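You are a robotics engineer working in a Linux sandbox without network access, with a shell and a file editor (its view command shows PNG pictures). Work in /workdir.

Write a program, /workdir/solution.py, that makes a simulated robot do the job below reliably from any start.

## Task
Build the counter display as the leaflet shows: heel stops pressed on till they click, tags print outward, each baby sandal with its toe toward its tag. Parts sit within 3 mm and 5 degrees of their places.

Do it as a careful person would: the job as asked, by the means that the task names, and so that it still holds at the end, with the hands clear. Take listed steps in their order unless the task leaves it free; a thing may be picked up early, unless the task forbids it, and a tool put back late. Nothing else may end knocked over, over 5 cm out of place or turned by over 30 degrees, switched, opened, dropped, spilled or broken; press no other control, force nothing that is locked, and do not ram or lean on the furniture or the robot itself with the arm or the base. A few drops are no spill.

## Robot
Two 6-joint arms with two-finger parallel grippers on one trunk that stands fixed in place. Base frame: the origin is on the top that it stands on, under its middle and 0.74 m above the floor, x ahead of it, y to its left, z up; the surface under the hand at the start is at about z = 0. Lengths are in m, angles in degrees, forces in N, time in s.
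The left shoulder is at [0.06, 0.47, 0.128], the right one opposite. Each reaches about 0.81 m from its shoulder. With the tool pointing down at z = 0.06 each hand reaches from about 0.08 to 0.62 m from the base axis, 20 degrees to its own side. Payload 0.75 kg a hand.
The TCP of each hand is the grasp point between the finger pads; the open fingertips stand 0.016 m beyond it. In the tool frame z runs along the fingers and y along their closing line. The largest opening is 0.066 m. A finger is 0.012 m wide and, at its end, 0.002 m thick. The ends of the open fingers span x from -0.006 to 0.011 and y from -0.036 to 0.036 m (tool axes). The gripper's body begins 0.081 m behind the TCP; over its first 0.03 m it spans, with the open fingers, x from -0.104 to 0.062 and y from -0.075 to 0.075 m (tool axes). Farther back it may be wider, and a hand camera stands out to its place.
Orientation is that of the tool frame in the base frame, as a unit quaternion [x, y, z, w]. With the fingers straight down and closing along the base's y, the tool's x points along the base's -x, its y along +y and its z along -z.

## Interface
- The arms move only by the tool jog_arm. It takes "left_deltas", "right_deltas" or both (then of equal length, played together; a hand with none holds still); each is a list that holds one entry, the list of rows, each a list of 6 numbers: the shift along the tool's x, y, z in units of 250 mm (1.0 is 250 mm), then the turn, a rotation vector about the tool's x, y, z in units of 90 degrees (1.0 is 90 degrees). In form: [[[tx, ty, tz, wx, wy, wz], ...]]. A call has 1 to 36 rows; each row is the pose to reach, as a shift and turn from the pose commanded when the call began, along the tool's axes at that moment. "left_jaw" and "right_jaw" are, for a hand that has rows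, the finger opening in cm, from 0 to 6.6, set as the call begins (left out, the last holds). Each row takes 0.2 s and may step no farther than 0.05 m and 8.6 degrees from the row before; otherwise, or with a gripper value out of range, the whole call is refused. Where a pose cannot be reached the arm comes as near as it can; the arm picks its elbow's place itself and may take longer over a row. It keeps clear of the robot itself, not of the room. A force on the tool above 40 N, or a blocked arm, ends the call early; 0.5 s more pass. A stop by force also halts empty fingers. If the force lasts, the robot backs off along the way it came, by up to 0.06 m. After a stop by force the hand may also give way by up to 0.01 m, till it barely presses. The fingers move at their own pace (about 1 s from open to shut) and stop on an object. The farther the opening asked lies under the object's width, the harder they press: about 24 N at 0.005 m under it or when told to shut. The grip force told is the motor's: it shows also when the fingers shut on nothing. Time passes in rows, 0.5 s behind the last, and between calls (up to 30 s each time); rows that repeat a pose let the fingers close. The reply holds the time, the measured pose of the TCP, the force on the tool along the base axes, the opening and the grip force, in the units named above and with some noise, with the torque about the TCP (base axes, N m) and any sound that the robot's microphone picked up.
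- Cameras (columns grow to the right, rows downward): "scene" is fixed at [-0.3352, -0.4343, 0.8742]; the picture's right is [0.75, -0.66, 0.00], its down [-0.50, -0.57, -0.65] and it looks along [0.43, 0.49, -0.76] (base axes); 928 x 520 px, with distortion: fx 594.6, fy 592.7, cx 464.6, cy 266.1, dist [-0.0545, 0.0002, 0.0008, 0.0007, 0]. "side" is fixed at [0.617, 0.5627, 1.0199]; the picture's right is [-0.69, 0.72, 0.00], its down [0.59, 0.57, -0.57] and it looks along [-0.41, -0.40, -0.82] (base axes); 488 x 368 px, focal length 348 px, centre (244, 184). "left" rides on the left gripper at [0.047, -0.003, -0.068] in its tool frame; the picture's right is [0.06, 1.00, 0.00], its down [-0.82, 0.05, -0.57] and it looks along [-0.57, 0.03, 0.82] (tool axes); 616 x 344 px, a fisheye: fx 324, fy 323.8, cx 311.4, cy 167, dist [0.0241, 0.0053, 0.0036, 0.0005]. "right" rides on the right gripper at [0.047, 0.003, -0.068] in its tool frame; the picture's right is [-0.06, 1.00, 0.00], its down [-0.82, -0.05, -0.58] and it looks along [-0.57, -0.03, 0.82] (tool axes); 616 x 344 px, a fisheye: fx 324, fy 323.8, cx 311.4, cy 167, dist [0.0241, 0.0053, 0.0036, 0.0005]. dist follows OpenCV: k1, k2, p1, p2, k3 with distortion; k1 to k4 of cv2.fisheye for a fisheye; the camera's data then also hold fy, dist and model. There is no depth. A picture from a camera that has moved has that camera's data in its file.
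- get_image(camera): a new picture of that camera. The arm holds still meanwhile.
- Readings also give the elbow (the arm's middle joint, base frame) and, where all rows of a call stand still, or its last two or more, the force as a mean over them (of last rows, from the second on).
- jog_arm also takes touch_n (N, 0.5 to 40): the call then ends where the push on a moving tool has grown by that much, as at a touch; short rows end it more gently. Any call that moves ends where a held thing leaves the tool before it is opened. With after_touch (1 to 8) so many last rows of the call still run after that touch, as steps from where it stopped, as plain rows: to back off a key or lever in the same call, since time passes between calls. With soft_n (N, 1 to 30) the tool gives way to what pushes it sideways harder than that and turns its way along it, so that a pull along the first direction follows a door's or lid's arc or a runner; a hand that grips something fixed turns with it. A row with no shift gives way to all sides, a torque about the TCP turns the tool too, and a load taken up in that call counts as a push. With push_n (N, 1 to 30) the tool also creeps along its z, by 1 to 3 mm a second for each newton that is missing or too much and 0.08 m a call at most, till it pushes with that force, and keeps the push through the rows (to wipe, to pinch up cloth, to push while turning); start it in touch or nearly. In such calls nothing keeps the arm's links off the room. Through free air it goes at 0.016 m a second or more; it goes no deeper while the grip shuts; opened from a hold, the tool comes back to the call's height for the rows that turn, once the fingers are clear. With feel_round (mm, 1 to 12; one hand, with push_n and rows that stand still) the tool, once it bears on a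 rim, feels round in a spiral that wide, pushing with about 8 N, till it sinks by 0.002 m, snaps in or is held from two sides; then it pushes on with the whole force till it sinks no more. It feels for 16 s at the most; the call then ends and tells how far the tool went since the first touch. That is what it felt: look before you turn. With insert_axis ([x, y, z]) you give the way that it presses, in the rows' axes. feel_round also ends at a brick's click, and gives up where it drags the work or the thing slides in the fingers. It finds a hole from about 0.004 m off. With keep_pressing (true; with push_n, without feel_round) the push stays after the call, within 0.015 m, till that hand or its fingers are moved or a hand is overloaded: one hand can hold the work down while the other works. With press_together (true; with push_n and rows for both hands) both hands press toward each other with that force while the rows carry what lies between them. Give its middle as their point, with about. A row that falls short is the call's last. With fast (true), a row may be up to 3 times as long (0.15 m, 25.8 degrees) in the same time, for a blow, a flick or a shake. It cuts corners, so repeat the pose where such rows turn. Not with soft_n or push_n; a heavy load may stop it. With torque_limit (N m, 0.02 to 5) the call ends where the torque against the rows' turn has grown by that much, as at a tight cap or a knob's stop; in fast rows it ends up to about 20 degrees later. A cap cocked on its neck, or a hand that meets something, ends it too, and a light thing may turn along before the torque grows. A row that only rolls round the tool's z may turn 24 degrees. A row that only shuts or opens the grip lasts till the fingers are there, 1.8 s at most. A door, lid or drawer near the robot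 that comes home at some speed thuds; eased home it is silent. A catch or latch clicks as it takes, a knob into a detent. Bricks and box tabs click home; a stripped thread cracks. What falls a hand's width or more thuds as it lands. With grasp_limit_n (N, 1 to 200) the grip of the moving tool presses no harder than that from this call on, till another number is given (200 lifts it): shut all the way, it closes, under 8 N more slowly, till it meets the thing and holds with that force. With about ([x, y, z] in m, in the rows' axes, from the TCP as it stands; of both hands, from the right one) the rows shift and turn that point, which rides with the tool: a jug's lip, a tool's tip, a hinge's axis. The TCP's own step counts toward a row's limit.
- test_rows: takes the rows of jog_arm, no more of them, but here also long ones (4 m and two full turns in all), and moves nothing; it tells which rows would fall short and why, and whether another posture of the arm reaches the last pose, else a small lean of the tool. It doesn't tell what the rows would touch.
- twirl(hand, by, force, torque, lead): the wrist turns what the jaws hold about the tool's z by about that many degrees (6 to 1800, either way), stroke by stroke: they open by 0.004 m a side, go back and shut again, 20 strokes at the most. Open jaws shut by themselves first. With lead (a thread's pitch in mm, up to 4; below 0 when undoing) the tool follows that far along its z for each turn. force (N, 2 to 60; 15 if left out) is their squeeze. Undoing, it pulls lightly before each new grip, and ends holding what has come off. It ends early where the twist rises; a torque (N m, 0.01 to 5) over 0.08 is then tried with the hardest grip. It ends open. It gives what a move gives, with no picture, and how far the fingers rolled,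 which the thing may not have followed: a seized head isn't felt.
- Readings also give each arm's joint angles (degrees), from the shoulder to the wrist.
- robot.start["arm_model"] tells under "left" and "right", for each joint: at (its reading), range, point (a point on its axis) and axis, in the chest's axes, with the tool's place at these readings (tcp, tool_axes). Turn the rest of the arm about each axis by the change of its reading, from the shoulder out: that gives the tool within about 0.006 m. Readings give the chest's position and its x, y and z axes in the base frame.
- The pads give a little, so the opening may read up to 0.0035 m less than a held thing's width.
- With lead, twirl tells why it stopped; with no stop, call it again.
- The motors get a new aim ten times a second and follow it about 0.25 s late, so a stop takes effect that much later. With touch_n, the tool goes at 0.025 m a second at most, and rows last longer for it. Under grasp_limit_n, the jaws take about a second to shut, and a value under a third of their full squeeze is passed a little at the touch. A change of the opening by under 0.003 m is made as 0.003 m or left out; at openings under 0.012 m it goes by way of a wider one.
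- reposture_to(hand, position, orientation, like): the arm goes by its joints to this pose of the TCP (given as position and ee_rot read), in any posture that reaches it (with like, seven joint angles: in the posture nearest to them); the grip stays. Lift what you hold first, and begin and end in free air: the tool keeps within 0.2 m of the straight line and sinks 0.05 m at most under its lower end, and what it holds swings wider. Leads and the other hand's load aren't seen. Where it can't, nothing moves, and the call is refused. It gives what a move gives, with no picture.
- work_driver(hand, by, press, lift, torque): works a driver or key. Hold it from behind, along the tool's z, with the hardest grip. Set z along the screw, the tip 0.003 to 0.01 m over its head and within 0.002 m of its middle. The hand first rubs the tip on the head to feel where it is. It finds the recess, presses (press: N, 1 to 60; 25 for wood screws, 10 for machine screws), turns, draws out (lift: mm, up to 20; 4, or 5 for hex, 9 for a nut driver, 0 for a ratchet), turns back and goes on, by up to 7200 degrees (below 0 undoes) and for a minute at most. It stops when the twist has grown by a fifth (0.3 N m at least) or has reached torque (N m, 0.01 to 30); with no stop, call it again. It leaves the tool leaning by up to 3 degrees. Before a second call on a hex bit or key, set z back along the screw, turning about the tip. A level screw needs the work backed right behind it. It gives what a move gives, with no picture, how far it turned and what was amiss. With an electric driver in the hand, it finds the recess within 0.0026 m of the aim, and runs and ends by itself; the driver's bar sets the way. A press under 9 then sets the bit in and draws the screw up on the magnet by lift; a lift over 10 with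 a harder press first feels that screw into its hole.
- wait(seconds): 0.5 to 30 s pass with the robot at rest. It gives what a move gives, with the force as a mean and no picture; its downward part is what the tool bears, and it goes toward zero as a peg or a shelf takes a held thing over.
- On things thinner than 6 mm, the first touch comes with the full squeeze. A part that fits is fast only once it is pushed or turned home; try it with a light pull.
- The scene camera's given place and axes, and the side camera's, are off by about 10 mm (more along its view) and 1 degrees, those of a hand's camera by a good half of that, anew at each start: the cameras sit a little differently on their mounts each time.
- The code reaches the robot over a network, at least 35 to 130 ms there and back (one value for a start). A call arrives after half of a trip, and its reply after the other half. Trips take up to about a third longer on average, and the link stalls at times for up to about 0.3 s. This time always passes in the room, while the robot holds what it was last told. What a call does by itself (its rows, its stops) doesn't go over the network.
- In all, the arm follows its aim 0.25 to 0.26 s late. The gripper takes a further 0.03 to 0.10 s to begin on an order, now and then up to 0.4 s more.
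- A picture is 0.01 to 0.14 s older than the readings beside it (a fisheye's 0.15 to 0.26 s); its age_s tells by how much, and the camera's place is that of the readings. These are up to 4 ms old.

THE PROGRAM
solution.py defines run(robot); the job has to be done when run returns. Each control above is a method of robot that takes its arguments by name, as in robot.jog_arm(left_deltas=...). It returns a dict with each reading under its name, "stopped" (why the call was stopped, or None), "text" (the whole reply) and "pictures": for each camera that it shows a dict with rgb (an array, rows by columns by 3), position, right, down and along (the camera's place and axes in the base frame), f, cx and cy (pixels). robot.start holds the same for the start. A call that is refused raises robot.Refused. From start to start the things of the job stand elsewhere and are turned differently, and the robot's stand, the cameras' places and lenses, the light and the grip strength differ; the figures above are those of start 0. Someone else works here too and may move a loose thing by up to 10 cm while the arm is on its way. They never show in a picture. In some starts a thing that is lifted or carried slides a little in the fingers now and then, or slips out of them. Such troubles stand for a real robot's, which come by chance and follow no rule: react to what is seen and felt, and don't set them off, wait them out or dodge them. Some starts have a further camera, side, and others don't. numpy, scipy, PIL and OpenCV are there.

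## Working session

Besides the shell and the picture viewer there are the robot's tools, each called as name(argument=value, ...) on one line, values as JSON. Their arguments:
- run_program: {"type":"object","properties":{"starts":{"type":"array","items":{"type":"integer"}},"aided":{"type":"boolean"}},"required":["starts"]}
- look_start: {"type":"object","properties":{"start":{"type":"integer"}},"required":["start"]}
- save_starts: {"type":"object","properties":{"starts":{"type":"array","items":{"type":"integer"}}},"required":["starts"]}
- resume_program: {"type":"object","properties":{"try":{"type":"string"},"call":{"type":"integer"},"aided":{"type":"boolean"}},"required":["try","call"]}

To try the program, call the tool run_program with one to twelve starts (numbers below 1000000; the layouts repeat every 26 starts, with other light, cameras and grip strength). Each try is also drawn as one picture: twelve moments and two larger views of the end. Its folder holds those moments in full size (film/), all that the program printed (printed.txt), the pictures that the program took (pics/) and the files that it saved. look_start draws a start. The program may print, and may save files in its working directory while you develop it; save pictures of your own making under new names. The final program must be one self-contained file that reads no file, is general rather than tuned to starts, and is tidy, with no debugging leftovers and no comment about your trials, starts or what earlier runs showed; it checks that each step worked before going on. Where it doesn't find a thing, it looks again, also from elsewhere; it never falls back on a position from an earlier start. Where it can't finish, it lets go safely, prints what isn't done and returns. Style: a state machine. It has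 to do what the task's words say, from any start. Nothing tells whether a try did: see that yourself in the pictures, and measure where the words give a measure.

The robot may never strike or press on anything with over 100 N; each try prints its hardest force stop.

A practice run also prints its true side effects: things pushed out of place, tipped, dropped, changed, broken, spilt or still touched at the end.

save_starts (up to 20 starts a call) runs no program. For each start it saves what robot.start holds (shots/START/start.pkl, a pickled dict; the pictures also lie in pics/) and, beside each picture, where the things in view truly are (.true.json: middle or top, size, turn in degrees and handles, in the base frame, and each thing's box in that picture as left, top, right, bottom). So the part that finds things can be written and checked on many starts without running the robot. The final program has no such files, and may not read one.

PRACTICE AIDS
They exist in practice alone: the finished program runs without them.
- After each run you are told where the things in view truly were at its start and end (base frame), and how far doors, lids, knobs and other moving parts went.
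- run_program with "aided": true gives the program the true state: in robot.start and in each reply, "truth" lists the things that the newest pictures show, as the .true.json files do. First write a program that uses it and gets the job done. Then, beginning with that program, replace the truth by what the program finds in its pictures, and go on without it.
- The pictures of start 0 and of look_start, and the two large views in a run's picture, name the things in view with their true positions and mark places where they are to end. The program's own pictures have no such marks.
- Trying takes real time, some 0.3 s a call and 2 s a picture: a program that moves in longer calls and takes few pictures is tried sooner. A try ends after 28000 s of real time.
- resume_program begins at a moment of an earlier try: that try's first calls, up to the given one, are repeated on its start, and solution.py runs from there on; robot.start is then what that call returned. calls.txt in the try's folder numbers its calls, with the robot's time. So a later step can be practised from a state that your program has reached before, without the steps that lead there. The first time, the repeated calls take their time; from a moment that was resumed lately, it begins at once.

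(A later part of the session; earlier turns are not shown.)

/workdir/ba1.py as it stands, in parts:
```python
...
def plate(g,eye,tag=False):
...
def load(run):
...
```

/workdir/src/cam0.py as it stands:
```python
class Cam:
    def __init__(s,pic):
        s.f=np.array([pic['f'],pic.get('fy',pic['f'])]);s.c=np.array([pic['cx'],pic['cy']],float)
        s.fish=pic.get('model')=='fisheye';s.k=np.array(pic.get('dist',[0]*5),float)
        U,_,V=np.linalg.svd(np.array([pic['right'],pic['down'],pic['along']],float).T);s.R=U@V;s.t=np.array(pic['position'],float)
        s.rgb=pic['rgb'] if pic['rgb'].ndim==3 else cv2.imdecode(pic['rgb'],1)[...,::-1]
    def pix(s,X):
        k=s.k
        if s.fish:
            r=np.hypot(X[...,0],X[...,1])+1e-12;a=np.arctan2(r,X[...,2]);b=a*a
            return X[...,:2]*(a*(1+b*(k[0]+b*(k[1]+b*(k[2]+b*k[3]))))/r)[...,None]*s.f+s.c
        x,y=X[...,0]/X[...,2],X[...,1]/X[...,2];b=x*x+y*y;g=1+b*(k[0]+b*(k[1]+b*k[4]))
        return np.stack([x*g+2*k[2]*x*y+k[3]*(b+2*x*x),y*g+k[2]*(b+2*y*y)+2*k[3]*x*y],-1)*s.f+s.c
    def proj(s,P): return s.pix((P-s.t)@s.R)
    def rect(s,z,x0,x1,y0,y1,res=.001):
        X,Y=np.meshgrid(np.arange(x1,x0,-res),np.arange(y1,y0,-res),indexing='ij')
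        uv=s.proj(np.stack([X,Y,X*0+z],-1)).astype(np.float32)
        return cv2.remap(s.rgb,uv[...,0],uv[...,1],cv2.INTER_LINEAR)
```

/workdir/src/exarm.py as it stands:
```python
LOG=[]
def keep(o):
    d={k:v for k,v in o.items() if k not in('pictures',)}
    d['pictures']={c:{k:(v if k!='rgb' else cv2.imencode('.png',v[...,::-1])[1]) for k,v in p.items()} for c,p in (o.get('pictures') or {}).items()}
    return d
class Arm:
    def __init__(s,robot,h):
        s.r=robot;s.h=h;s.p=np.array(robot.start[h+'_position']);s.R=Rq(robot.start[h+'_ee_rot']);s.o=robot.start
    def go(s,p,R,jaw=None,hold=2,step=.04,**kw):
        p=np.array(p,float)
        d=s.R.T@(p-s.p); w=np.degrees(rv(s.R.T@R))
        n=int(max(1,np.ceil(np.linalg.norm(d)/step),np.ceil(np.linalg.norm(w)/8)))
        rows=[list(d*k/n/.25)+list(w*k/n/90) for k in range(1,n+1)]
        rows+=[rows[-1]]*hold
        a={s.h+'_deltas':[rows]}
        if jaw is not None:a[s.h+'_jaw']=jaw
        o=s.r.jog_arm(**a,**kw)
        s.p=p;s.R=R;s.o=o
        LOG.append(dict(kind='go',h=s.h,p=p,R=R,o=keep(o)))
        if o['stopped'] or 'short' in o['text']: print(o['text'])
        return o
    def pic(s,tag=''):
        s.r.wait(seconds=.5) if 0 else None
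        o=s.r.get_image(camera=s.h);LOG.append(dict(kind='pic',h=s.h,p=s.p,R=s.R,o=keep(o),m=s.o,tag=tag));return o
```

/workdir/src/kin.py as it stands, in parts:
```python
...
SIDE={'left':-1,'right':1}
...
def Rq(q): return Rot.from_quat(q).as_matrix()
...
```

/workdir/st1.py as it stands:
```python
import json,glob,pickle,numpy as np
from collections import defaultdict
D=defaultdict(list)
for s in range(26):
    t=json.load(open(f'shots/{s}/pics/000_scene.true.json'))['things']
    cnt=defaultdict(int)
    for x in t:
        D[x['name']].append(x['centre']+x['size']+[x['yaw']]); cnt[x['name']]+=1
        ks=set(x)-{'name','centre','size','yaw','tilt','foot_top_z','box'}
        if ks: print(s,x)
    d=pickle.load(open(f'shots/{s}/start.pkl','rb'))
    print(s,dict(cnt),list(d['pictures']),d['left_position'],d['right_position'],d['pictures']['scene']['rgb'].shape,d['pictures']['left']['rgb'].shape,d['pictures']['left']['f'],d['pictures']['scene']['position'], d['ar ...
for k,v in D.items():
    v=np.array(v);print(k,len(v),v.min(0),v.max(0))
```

View /workdir/v/a.png

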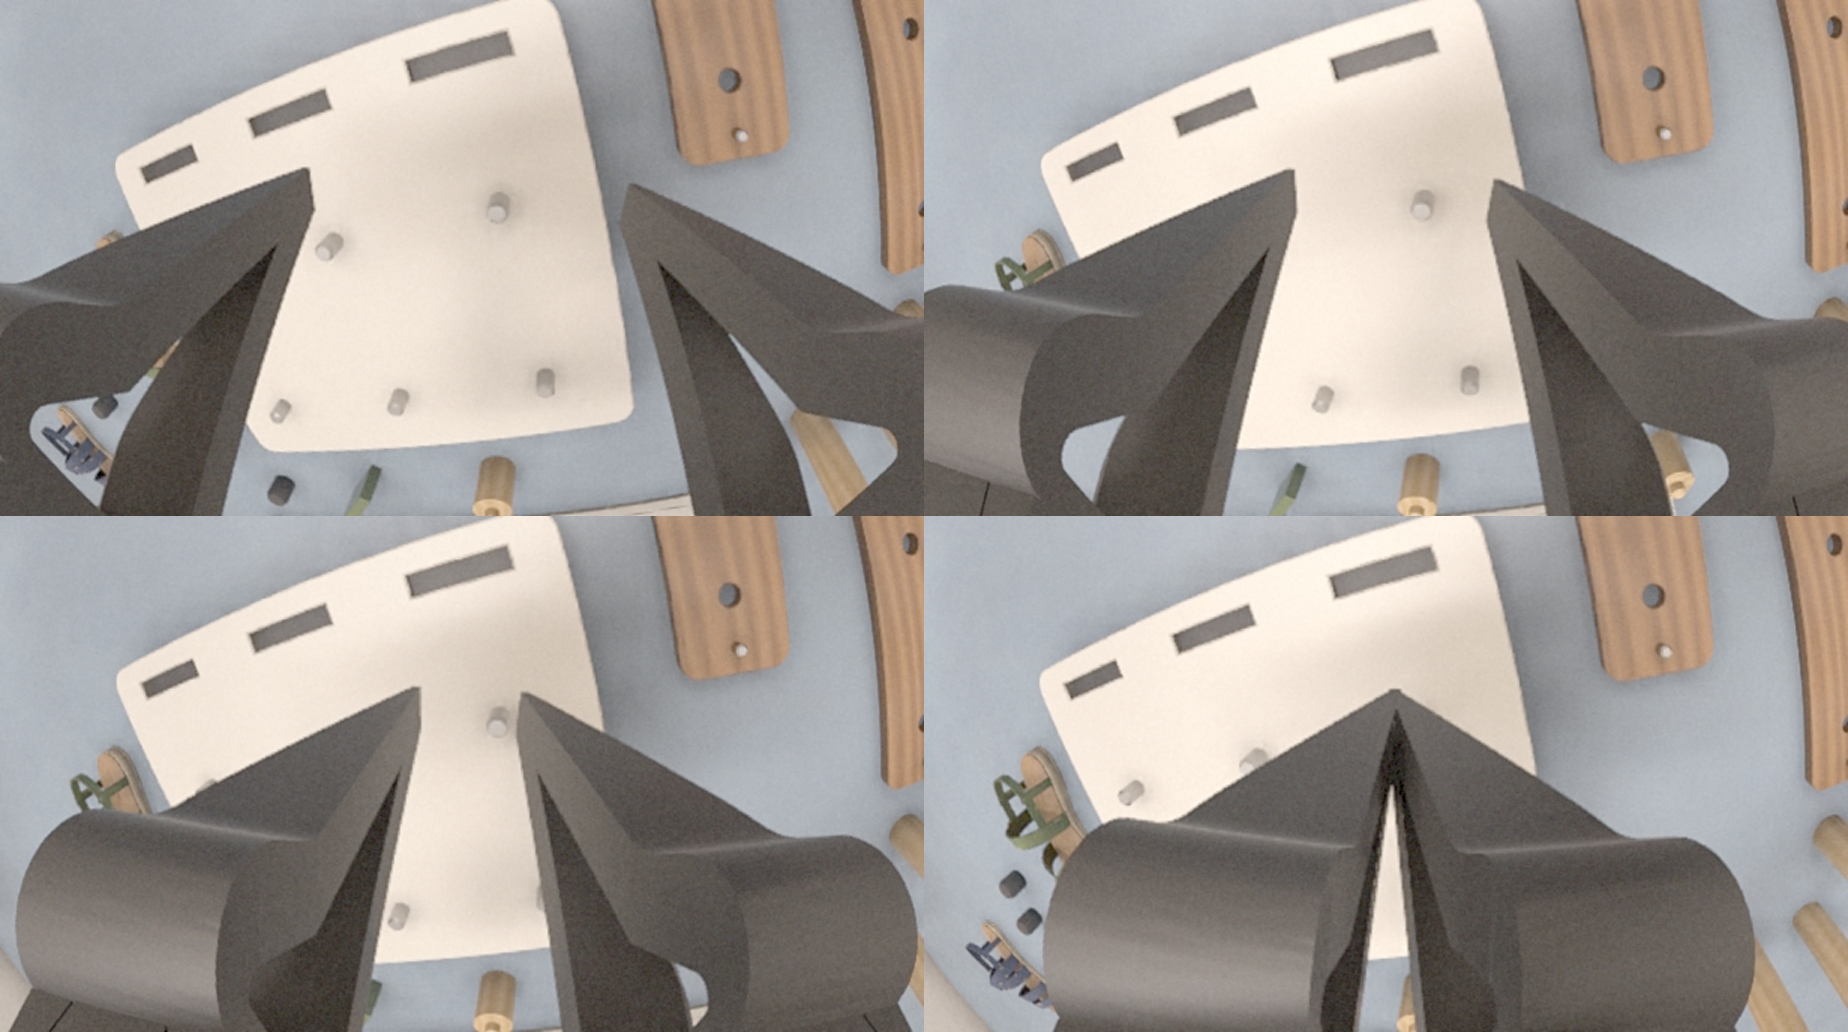

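```bash
cd /workdir; python3 - <<'E'
exec(open('src/kin.py').read())
np.set_printoptions(precision=2,suppress=True,linewidth=200)
for run in['005_start0','005_start26']:
    L=pickle.load(open(f'runs/{run}/log.pkl','rb'));h='left'
    mR=Rot.from_euler('ZYZ',[176.55,35.1,-90],degrees=True).as_matrix();out=[]
    for e in L:
        if e['kind']=='pic' and e['h']==h:
            c=e['o']['pictures'][h];m=e['m'];R=np.array([c['right'],c['down'],c['along']]).T@mR.T
            out.append((c['position']-R@[.047,-.0028,-.068]-m[h+'_position'])*1000)
    out=np.array(out);print(out[:14].T);print(out[37:].T)
for h in SIDE:
  o=[]
  for s in range(26):
    d=pickle.load(open(f'shots/{s}/start.pkl','rb'));c=d['pictures'][h];R=Rq(d[h+'_ee_rot']);o.append(np.r_[R.T@(c['position']-d[h+'_position'])*1000,Rot.from_matrix(R.T@np.array([c['right'],c['down'],c['along']]).T).as_euler('ZYZ',degrees=True)])
  print(np.mean(o,0),np.std(o,0))
E
```

```text
[[ 0.31  0.42  0.21  0.22  0.21  0.34  0.15  0.28  0.36 -0.06  0.71  0.34  0.58  0.22]
 [-0.09 -0.2  -0.01 -0.1  -0.05  0.17  0.01  0.35 -0.1  -0.14 -0.13 -0.03  0.14 -0.26]
 [ 0.13  0.59  0.56  0.08  0.35  0.74  0.28  0.37  0.26  0.33  0.53  0.3   0.36  0.38]]
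[[ 0.24  0.38  0.15  0.23  0.26  0.37  0.29  0.33  0.73  0.15  0.3   0.46  0.48  0.07  0.55  0.53  0.53  0.38  0.15  0.38  0.31  0.39  0.26  0.29  0.15  0.31  0.34  0.43  0.22]
 [ 0.33  0.1   0.29 -0.17 -0.18  0.17  0.02  0.32  0.18  0.18  0.06 -0.03  0.05  0.01 -0.    0.12  0.31  0.08  0.13  0.06  0.05 -0.19 -0.03  0.09 -0.08 -0.23 -0.2  -0.14  0.  ]
 [ 0.56  0.11  0.77  0.37  0.33  0.52  0.62  0.43  0.54  0.01  0.5   0.44  0.45  0.33  0.4   0.46  0.42  0.41  0.61  0.59  0.57  0.48  0.02  0.35  0.4   0.32  0.3   0.29  0.25]]
[[ 0.07  0.14 -0.16 -0.08  0.04 -0.05  0.04 -0.01 -0.18 -0.1  -0.05  0.01 -0.31  0.21]
 [ 0.55  0.4   0.62  0.35  0.79  0.39  0.28  0.51  0.42  0.33  0.43  0.31  0.38  0.4 ]
 [ 0.52  0.77  0.67  0.66  0.16  0.59  0.26  0.39  0.21  0.79  0.15  0.37  0.39  0.35]]
[[ 0.14 -0.03  0.04  0.06  0.05 -0.08  0.01  0.06  0.08  0.22  0.07  0.03 -0.08 -0.15 -0.25 -0.14  0.19  0.16  0.01  0.05 -0.18  0.12 -0.13  0.04  0.15  0.13  0.19  0.16  0.11]
 [ 0.5   0.48  0.6   0.65  0.76  0.39  0.61  0.51  0.57  0.47  0.46  0.42  0.66  0.37  0.37  0.63  0.51  0.55  0.39  0.74  0.83  0.57  0.52  0.57  0.49  0.41  0.46  0.39  0.49]
 [ 0.52  0.55  0.4   0.42  0.42  0.55  0.36  0.38  0.5   0.68  0.66  0.55  0.6   0.88  0.52  0.6   0.52  0.7   0.33  0.42  0.32  0.4   0.39  0.5   0.58  0.47  0.34  0.43  0.58]]
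[ 46.85  -2.76 -68.28 176.54  35.06 -89.98] [0.74 0.36 0.77 0.1  0.07 0.11]
[  46.89    2.83  -67.95 -176.55   35.08  -90.  ] [0.37 0.27 0.43 0.11 0.08 0.11]
```

```bash
cd /workdir; mkdir -p old; mv src/e?.py src/exarm.py src/cam0.py ba1.py an?.py st1.py lay.py old/; cp src/kin.py old/; rm src/kin.py
cat > src/a_base.py <<'E'
"""Builds the counter display: posts, shelves, heel stops, tags and sandals, in the leaflet's order.

Poses are 4x4 matrices in the base frame, in metres and radians. The hand cameras first calibrate both
arms on the base plate. Every part is then located, checked in the hand and checked at its place by
fitting its outline to the edges in a picture.
"""
import re
from collections import namedtuple

import cv2
import numpy as np
from scipy.optimize import least_squares
from scipy.spatial.transform import Rotation

MM = 1e-3
DEG = np.pi / 180
X, Y, Z = np.eye(3)


# ---------------------------------------------------------------- geometry

def pose(place=(0, 0, 0), turn=None):
    T = np.eye(4)
    T[:3, 3] = place
    if turn is not None:
        T[:3, :3] = turn
    return T


def rot_x(a):
    c, s = np.cos(a), np.sin(a)
    return np.array([[1, 0, 0], [0, c, -s], [0, s, c]])


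def rot_y(a):
    c, s = np.cos(a), np.sin(a)
    return np.array([[c, 0, s], [0, 1, 0], [-s, 0, c]])


def rot_z(a):
    c, s = np.cos(a), np.sin(a)
    return np.array([[c, -s, 0], [s, c, 0], [0, 0, 1]])


def rot(vector):
    return cv2.Rodrigues(np.array(vector, float))[0]


def rotvec(R):
    return Rotation.from_matrix(R).as_rotvec()


def inverse(T):
    return pose(-T[:3, :3].T @ T[:3, 3], T[:3, :3].T)


def apply(T, points):
    return np.asarray(points) @ T[:3, :3].T + T[:3, 3]


def shifted(T, by):
    return pose(T[:3, 3] + by, T[:3, :3])


def nudged(T, step):
    """T moved by step[:3] and turned about its own origin by step[3:], both along the outer axes."""
    return pose(T[:3, 3] + step[:3], rot(step[3:]) @ T[:3, :3])


def difference(A, B):
    """The step that nudges B into A."""
    return np.r_[A[:3, 3] - B[:3, 3], rotvec(A[:3, :3] @ B[:3, :3].T)]


def heading(T):
    return np.arctan2(T[1, 0], T[0, 0])


def norm(v):
    return np.linalg.norm(v, axis=-1)


def unit(v):
    return v / (norm(v)[..., None] + 1e-12)


def wrap(a):
    return (a + np.pi) % (2 * np.pi) - np.pi


def line(a, b, n):
    return np.linspace(np.array(a, float), np.array(b, float), n)


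def spread(shift, turn, axes=None):
    """The information matrix of a pose known to these deviations along the given axes."""
    A = np.kron(np.eye(2), np.eye(3) if axes is None else axes)
    sigma = np.r_[np.broadcast_to(shift, 3), np.broadcast_to(turn, 3)]
    return A @ np.diag(sigma ** -2.0) @ A.T


# ---------------------------------------------------------------- kinematics

UPPER_ARM, ELBOW_SET, FOREARM, HAND_LENGTH = np.hypot(0.3, 0.05955), np.arctan2(0.05955, 0.3), 0.3, 0.1997
JOINT_LOW = np.array([-100, -98, 14, -100, 12, -170]) * DEG
JOINT_HIGH = np.array([130, 66, 172, 100, 122, 170]) * DEG
DOWN = np.diag([-1.0, 1.0, -1.0])


class Chain:
    """One arm's joints. side is 1 for the right arm and -1 for the left."""

    def __init__(self, side):
        self.side = side
        self.shoulder = np.array([0.06, -side * 0.47, 0.128])

    def frames(self, q):
        """The frames of the upper arm, the forearm and the tool, each with its z along the link."""
        s = self.side
        turret = rot_z(s * q[0])
        upper = pose(self.shoulder, turret @ rot_y(q[1]))
        elbow = self.shoulder + turret @ rot_y(q[1] + ELBOW_SET)[:, 2] * UPPER_ARM
        fore = pose(elbow, turret @ rot_y(q[1] + q[2]) @ rot_z(s * q[3]))
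        R = fore[:3, :3] @ rot_y(q[4]) @ rot_z(s * q[5])
        return upper, fore, pose(elbow + FOREARM * fore[:3, 2] + HAND_LENGTH * R[:, 2], R)

    def tool(self, q):
        return self.frames(q)[2]

    def solve(self, T):
        """The elbow-up joint angles for a tool pose, or None beyond the arm's length."""
        s = self.side
        wrist = T[:3, 3] - HAND_LENGTH * T[:3, 2] - self.shoulder
        c = (wrist @ wrist - UPPER_ARM ** 2 - FOREARM ** 2) / (2 * UPPER_ARM * FOREARM)
        if abs(c) > 1:
            return None
        turn, bend = np.arctan2(wrist[1], wrist[0]), np.arccos(c)
        lean = np.arctan2(np.hypot(*wrist[:2]), wrist[2]) - np.arctan2(FOREARM * np.sin(bend), UPPER_ARM + FOREARM * c)
        M = (rot_z(turn) @ rot_y(lean + bend)).T @ T[:3, :3]
        return np.array([s * turn, lean - ELBOW_SET, bend + ELBOW_SET, s * np.arctan2(M[1, 2], M[0, 2]),
                         np.arccos(np.clip(M[2, 2], -1, 1)), s * np.arctan2(M[2, 1], -M[2, 0])])

    def reach(self, T):
        """Like solve, but None also outside the joints' working range."""
        q = self.solve(T)
        return q if q is not None and np.all(q > JOINT_LOW) and np.all(q < JOINT_HIGH) else None


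E
cat > old/fing.py <<'E'
import sys,pickle;exec(open('src/a_base.py').read())
exec(open('old/cam0.py').read())
np.set_printoptions(precision=2,suppress=True,linewidth=200)
from mont import mont
M={('26','left'):[3.88,-.7,-2.53,-.1,-.32,-.28],('26','right'):[-3.3,-1.37,-.49,.31,-.45,-.71],('0','left'):[-.07,2.46,-1.58,.02,.11,-.52],('0','right'):[-3.08,1.62,3.47,-.14,-.54,-1.2]}
def mount(h):
    s=1 if h=='left' else -1;z=np.array([-.5736,s*.0349,.8184]);x=np.array([s*.0607,.9982,0]);y=np.cross(z,x)
    U,_,V=np.linalg.svd(np.c_[x,y,z]);return np.array([.047,-s*.003,-.068]),U@V
V=[]
for k,((run,h),m) in enumerate(M.items()):
    L=pickle.load(open(f'runs/005_start{run}/log.pkl','rb'))
    for e in L:
        if e['kind']=='pic' and e['tag']=='jaw' and e['h']==h:
            c=Cam(e['o']['pictures'][h]);c.w=e['m'][h+'_gripper_width'];mt,mR=mount(h);c.M=pose(mt+np.array(m[:3])*MM,rot(np.array(m[3:])*DEG)@mR);c.k_=k;c.L=c.rgb.astype(np.float32).mean(2)
            if c.w>.005:V.append(c)
# A(-x inner tip) B(+x inner tip) C(+x outer tip) D outer back, E inner back, F,G cylinder top line, H cylinder end
g0=np.array([-6,0,16, 6,0,16, 6,2,16, 20,22,-25, -16,2,-25, 27,30,-36, 27,42,-36.])
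def pts(g,c,s):
    A,B,C,D,E,F,G=g.reshape(-1,3)*MM;P=[];T=[]
    for a,b,n,lo,hi in((E,A,12,0,.92),(A,B,4,.2,.8),(C,D,12,.05,.9)):
        P.append(a+np.linspace(lo,hi,n)[:,None]*(b-a));T.append(np.tile(b-a,(n,1)))
    P=np.vstack(P)+[0,c.w/2,0];return P*[1,s,1],np.vstack(T)*[1,s,1]
def proj(x,c,P):
    d=x[21+6*c.k_:27+6*c.k_];M=pose(d[:3]*MM,rot(d[3:]*DEG))@c.M;return c.pix(apply(inverse(M),P))
x=np.r_[g0,np.zeros(24)]
for w in(25,15,8,4,3,2):
    ms=[]
    for c in V:
        for s in(1,-1):
            P,T=pts(x[:21],c,s);u=proj(x,c,P);t=unit(proj(x,c,P+T*1e-3)-u);n=np.c_[-t[:,1],t[:,0]]*-s
            ss=np.arange(-w-1,w+1.01,.5);pp=(u[:,None]+ss[None,:,None]*n[:,None]).astype(np.float32);pr=cv2.remap(c.L,pp[...,0],pp[...,1],1,borderMode=cv2.BORDER_REPLICATE)
            gr=pr[:,2:]-pr[:,:-2];i=np.clip(gr.argmax(1),1,gr.shape[1]-2);r=np.arange(len(i));a,b,d=gr[r,i-1],gr[r,i],gr[r,i+1]
            off=ss[1:-1][i]+.25*(a-d)/np.minimum(a-2*b+d,-1e-6);ok=(b>15)&(b>=a)&(b>=d)&(u[:,1]<340)
            ms.append((c,s,ok,u+off[:,None]*n,n))
    sg=np.r_[1,1,.01, 1,1,.01, .01,1,1, 50,50,.01, 50,50,.01,[1]*6,[.2,.2,.2,.03,.03,2]*4]
    def f(x,raw=0):
        r=np.concatenate([((proj(x,c,pts(x[:21],c,s)[0])-u)*n).sum(1)[ok] for c,s,ok,u,n in ms])
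        return r if raw else np.r_[r/.5,(x-np.r_[g0,np.zeros(24)])/sg]
    x=least_squares(f,x,loss='cauchy',f_scale=w/2).x;r=f(x,1);print(w,len(r),np.median(abs(r)))
print(x[:15].reshape(-1,3));print(x[21:].reshape(4,6))
# carve the outline of the +y finger with all masks
ims=[]
def tri(obs):
    def f(p): return np.concatenate([proj(x,V[i],(p*MM+[0,V[i].w/2,0])*[1,s,1])-np.array(uv)/1.5 for i,s,uv in obs])
    o=least_squares(f,[20,20,-30.]);return o.x,abs(o.fun).max()
print([round(c.w,3) for c in V[:4]])
print('kink',tri([(1,1,(785,833-516)),(1,-1,(155,817-516)),(0,1,(1765-924,318)),(0,-1,(1030-924,290))]))
print('cyl top end',tri([(1,1,(850,836-516)),(1,-1,(85,811-516))]))
print('cyl side',tri([(1,1,(917,935-516)),(1,-1,(16,915-516))]))
print('ridge',tri([(1,1,(632,853-516)),(1,-1,(320,843-516)),(0,1,(1640-924,340)),(0,-1,(1140-924,318)),(3,1,(785,333))]))
pickle.dump(x,open('old/fing.pkl','wb'))
E
python3 old/fing.py
```

```text
25 893 0.37878658757184436
15 888 0.22557709710731932
8 849 0.20902548469910168
4 839 0.20667252132057798
3 817 0.19477216516772045
2 811 0.17655691367471477
[[ -1.77  -0.07  16.  ]
 [  5.98  -0.03  16.  ]
 [  6.    -2.51  26.05]
 [ 16.26  19.75 -25.  ]
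 [-16.85   4.14 -25.  ]]
[[-0.24 -0.01 -0.03 -0.02  0.    0.72]
 [ 0.1  -0.47 -1.05  0.05 -0.    1.03]
 [-0.2  -0.1  -0.13 -0.19 -0.    0.42]
 [ 0.1  -0.24 -1.08  0.16  0.    0.58]]
[0.04, 0.02, 0.01, 0.066]
kink (array([ 15.52,  27.82, -33.07]), np.float64(7.610273160993998))
cyl top end (array([ 21.55,  31.12, -40.08]), np.float64(1.1409906581747578))
cyl side (array([ 25.26,  25.4 , -56.18]), np.float64(0.8594871427806652))
ridge (array([ 13.72,   7.84, -33.96]), np.float64(9.412808963241275))
```

```bash
cd /workdir
python3 - <<'E'
import pickle;exec(open('src/a_base.py').read());exec(open('old/cam0.py').read())
np.set_printoptions(precision=3,suppress=True)
C={s:Cam(pickle.load(open(f'shots/{s}/start.pkl','rb'))['pictures']['scene']) for s in(0,2,4,7,5,3)}
def tri(n,obs,z=None):
    o=least_squares(lambda p:np.r_[np.concatenate([C[s].proj(p)-uv for s,uv in obs]),0 if z is None else (p[2]-z)*1e4],[0,0,.1]);print(n,o.x,abs(o.fun).max())
tri('pole foot',[(2,(572,368)),(4,(327,412)),(0,(422,312)),(7,(503,400))])
tri('pole joint',[(2,(788,240)),(4,(128,312)),(0,(262,112))])
tri('head',[(2,(812,135)),(4,(122,238))])
tri('leaf TL',[(2,(240,215)),(4,(502,98)),(0,(573,15))][:1]+[(2,(240,215))],.27)
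for uv in[(778,430),(790,368),(860,350)]: tri('base R',[(7,uv)],.01)
for uv in[(266,285),(250,340),(215,252),(86,420),(130,348)]: tri('base L',[(7,uv)],.01)
for s,uv in[(0,(178,145)),(0,(432,33)),(5,(776,428)),(3,(100,466)),(3,(812,195)),(4,(378,75)),(4,(864,425))]: tri('table%d'%s,[(s,uv)],0)
E
```

```text
pole foot [ 0.003 -0.     0.093] 22.012607087044785
pole joint [-0.163  0.017  0.562] 15.356304495205165
head [-0.118 -0.001  0.68 ] 2.1936189327296347
leaf TL [0.659 0.125 0.27 ] 5.684341886080802e-14
base R [ 0.061 -0.392  0.01 ] 0.0
base R [ 0.154 -0.418  0.01 ] 0.0
base R [ 0.204 -0.532  0.01 ] 5.684341886080802e-14
base L [0.12  0.378 0.01 ] 0.0
base L [0.032 0.365 0.01 ] 8.526512829121202e-14
base L [0.158 0.486 0.01 ] 8.526512829121202e-14
base L [-0.131  0.551  0.01 ] 5.684341886080802e-14
base L [-0.021  0.541  0.01 ] 5.684341886080802e-14
table0 [-0.107  0.857  0.   ] 1.8089301904750674e-22
table0 [ 0.677  0.86  -0.   ] 5.684341886080802e-14
table5 [-0.058  0.754  0.   ] 1.1368683772161603e-13
table3 [-0.05  -0.691  0.   ] 5.684341886080802e-14
table3 [0.755 0.782 0.   ] 2.2737367544323206e-13
table4 [ 0.732  0.723 -0.   ] 3.325340003357269e-12
table4 [ 0.736 -0.728  0.   ] 1.1368683772161603e-13
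```

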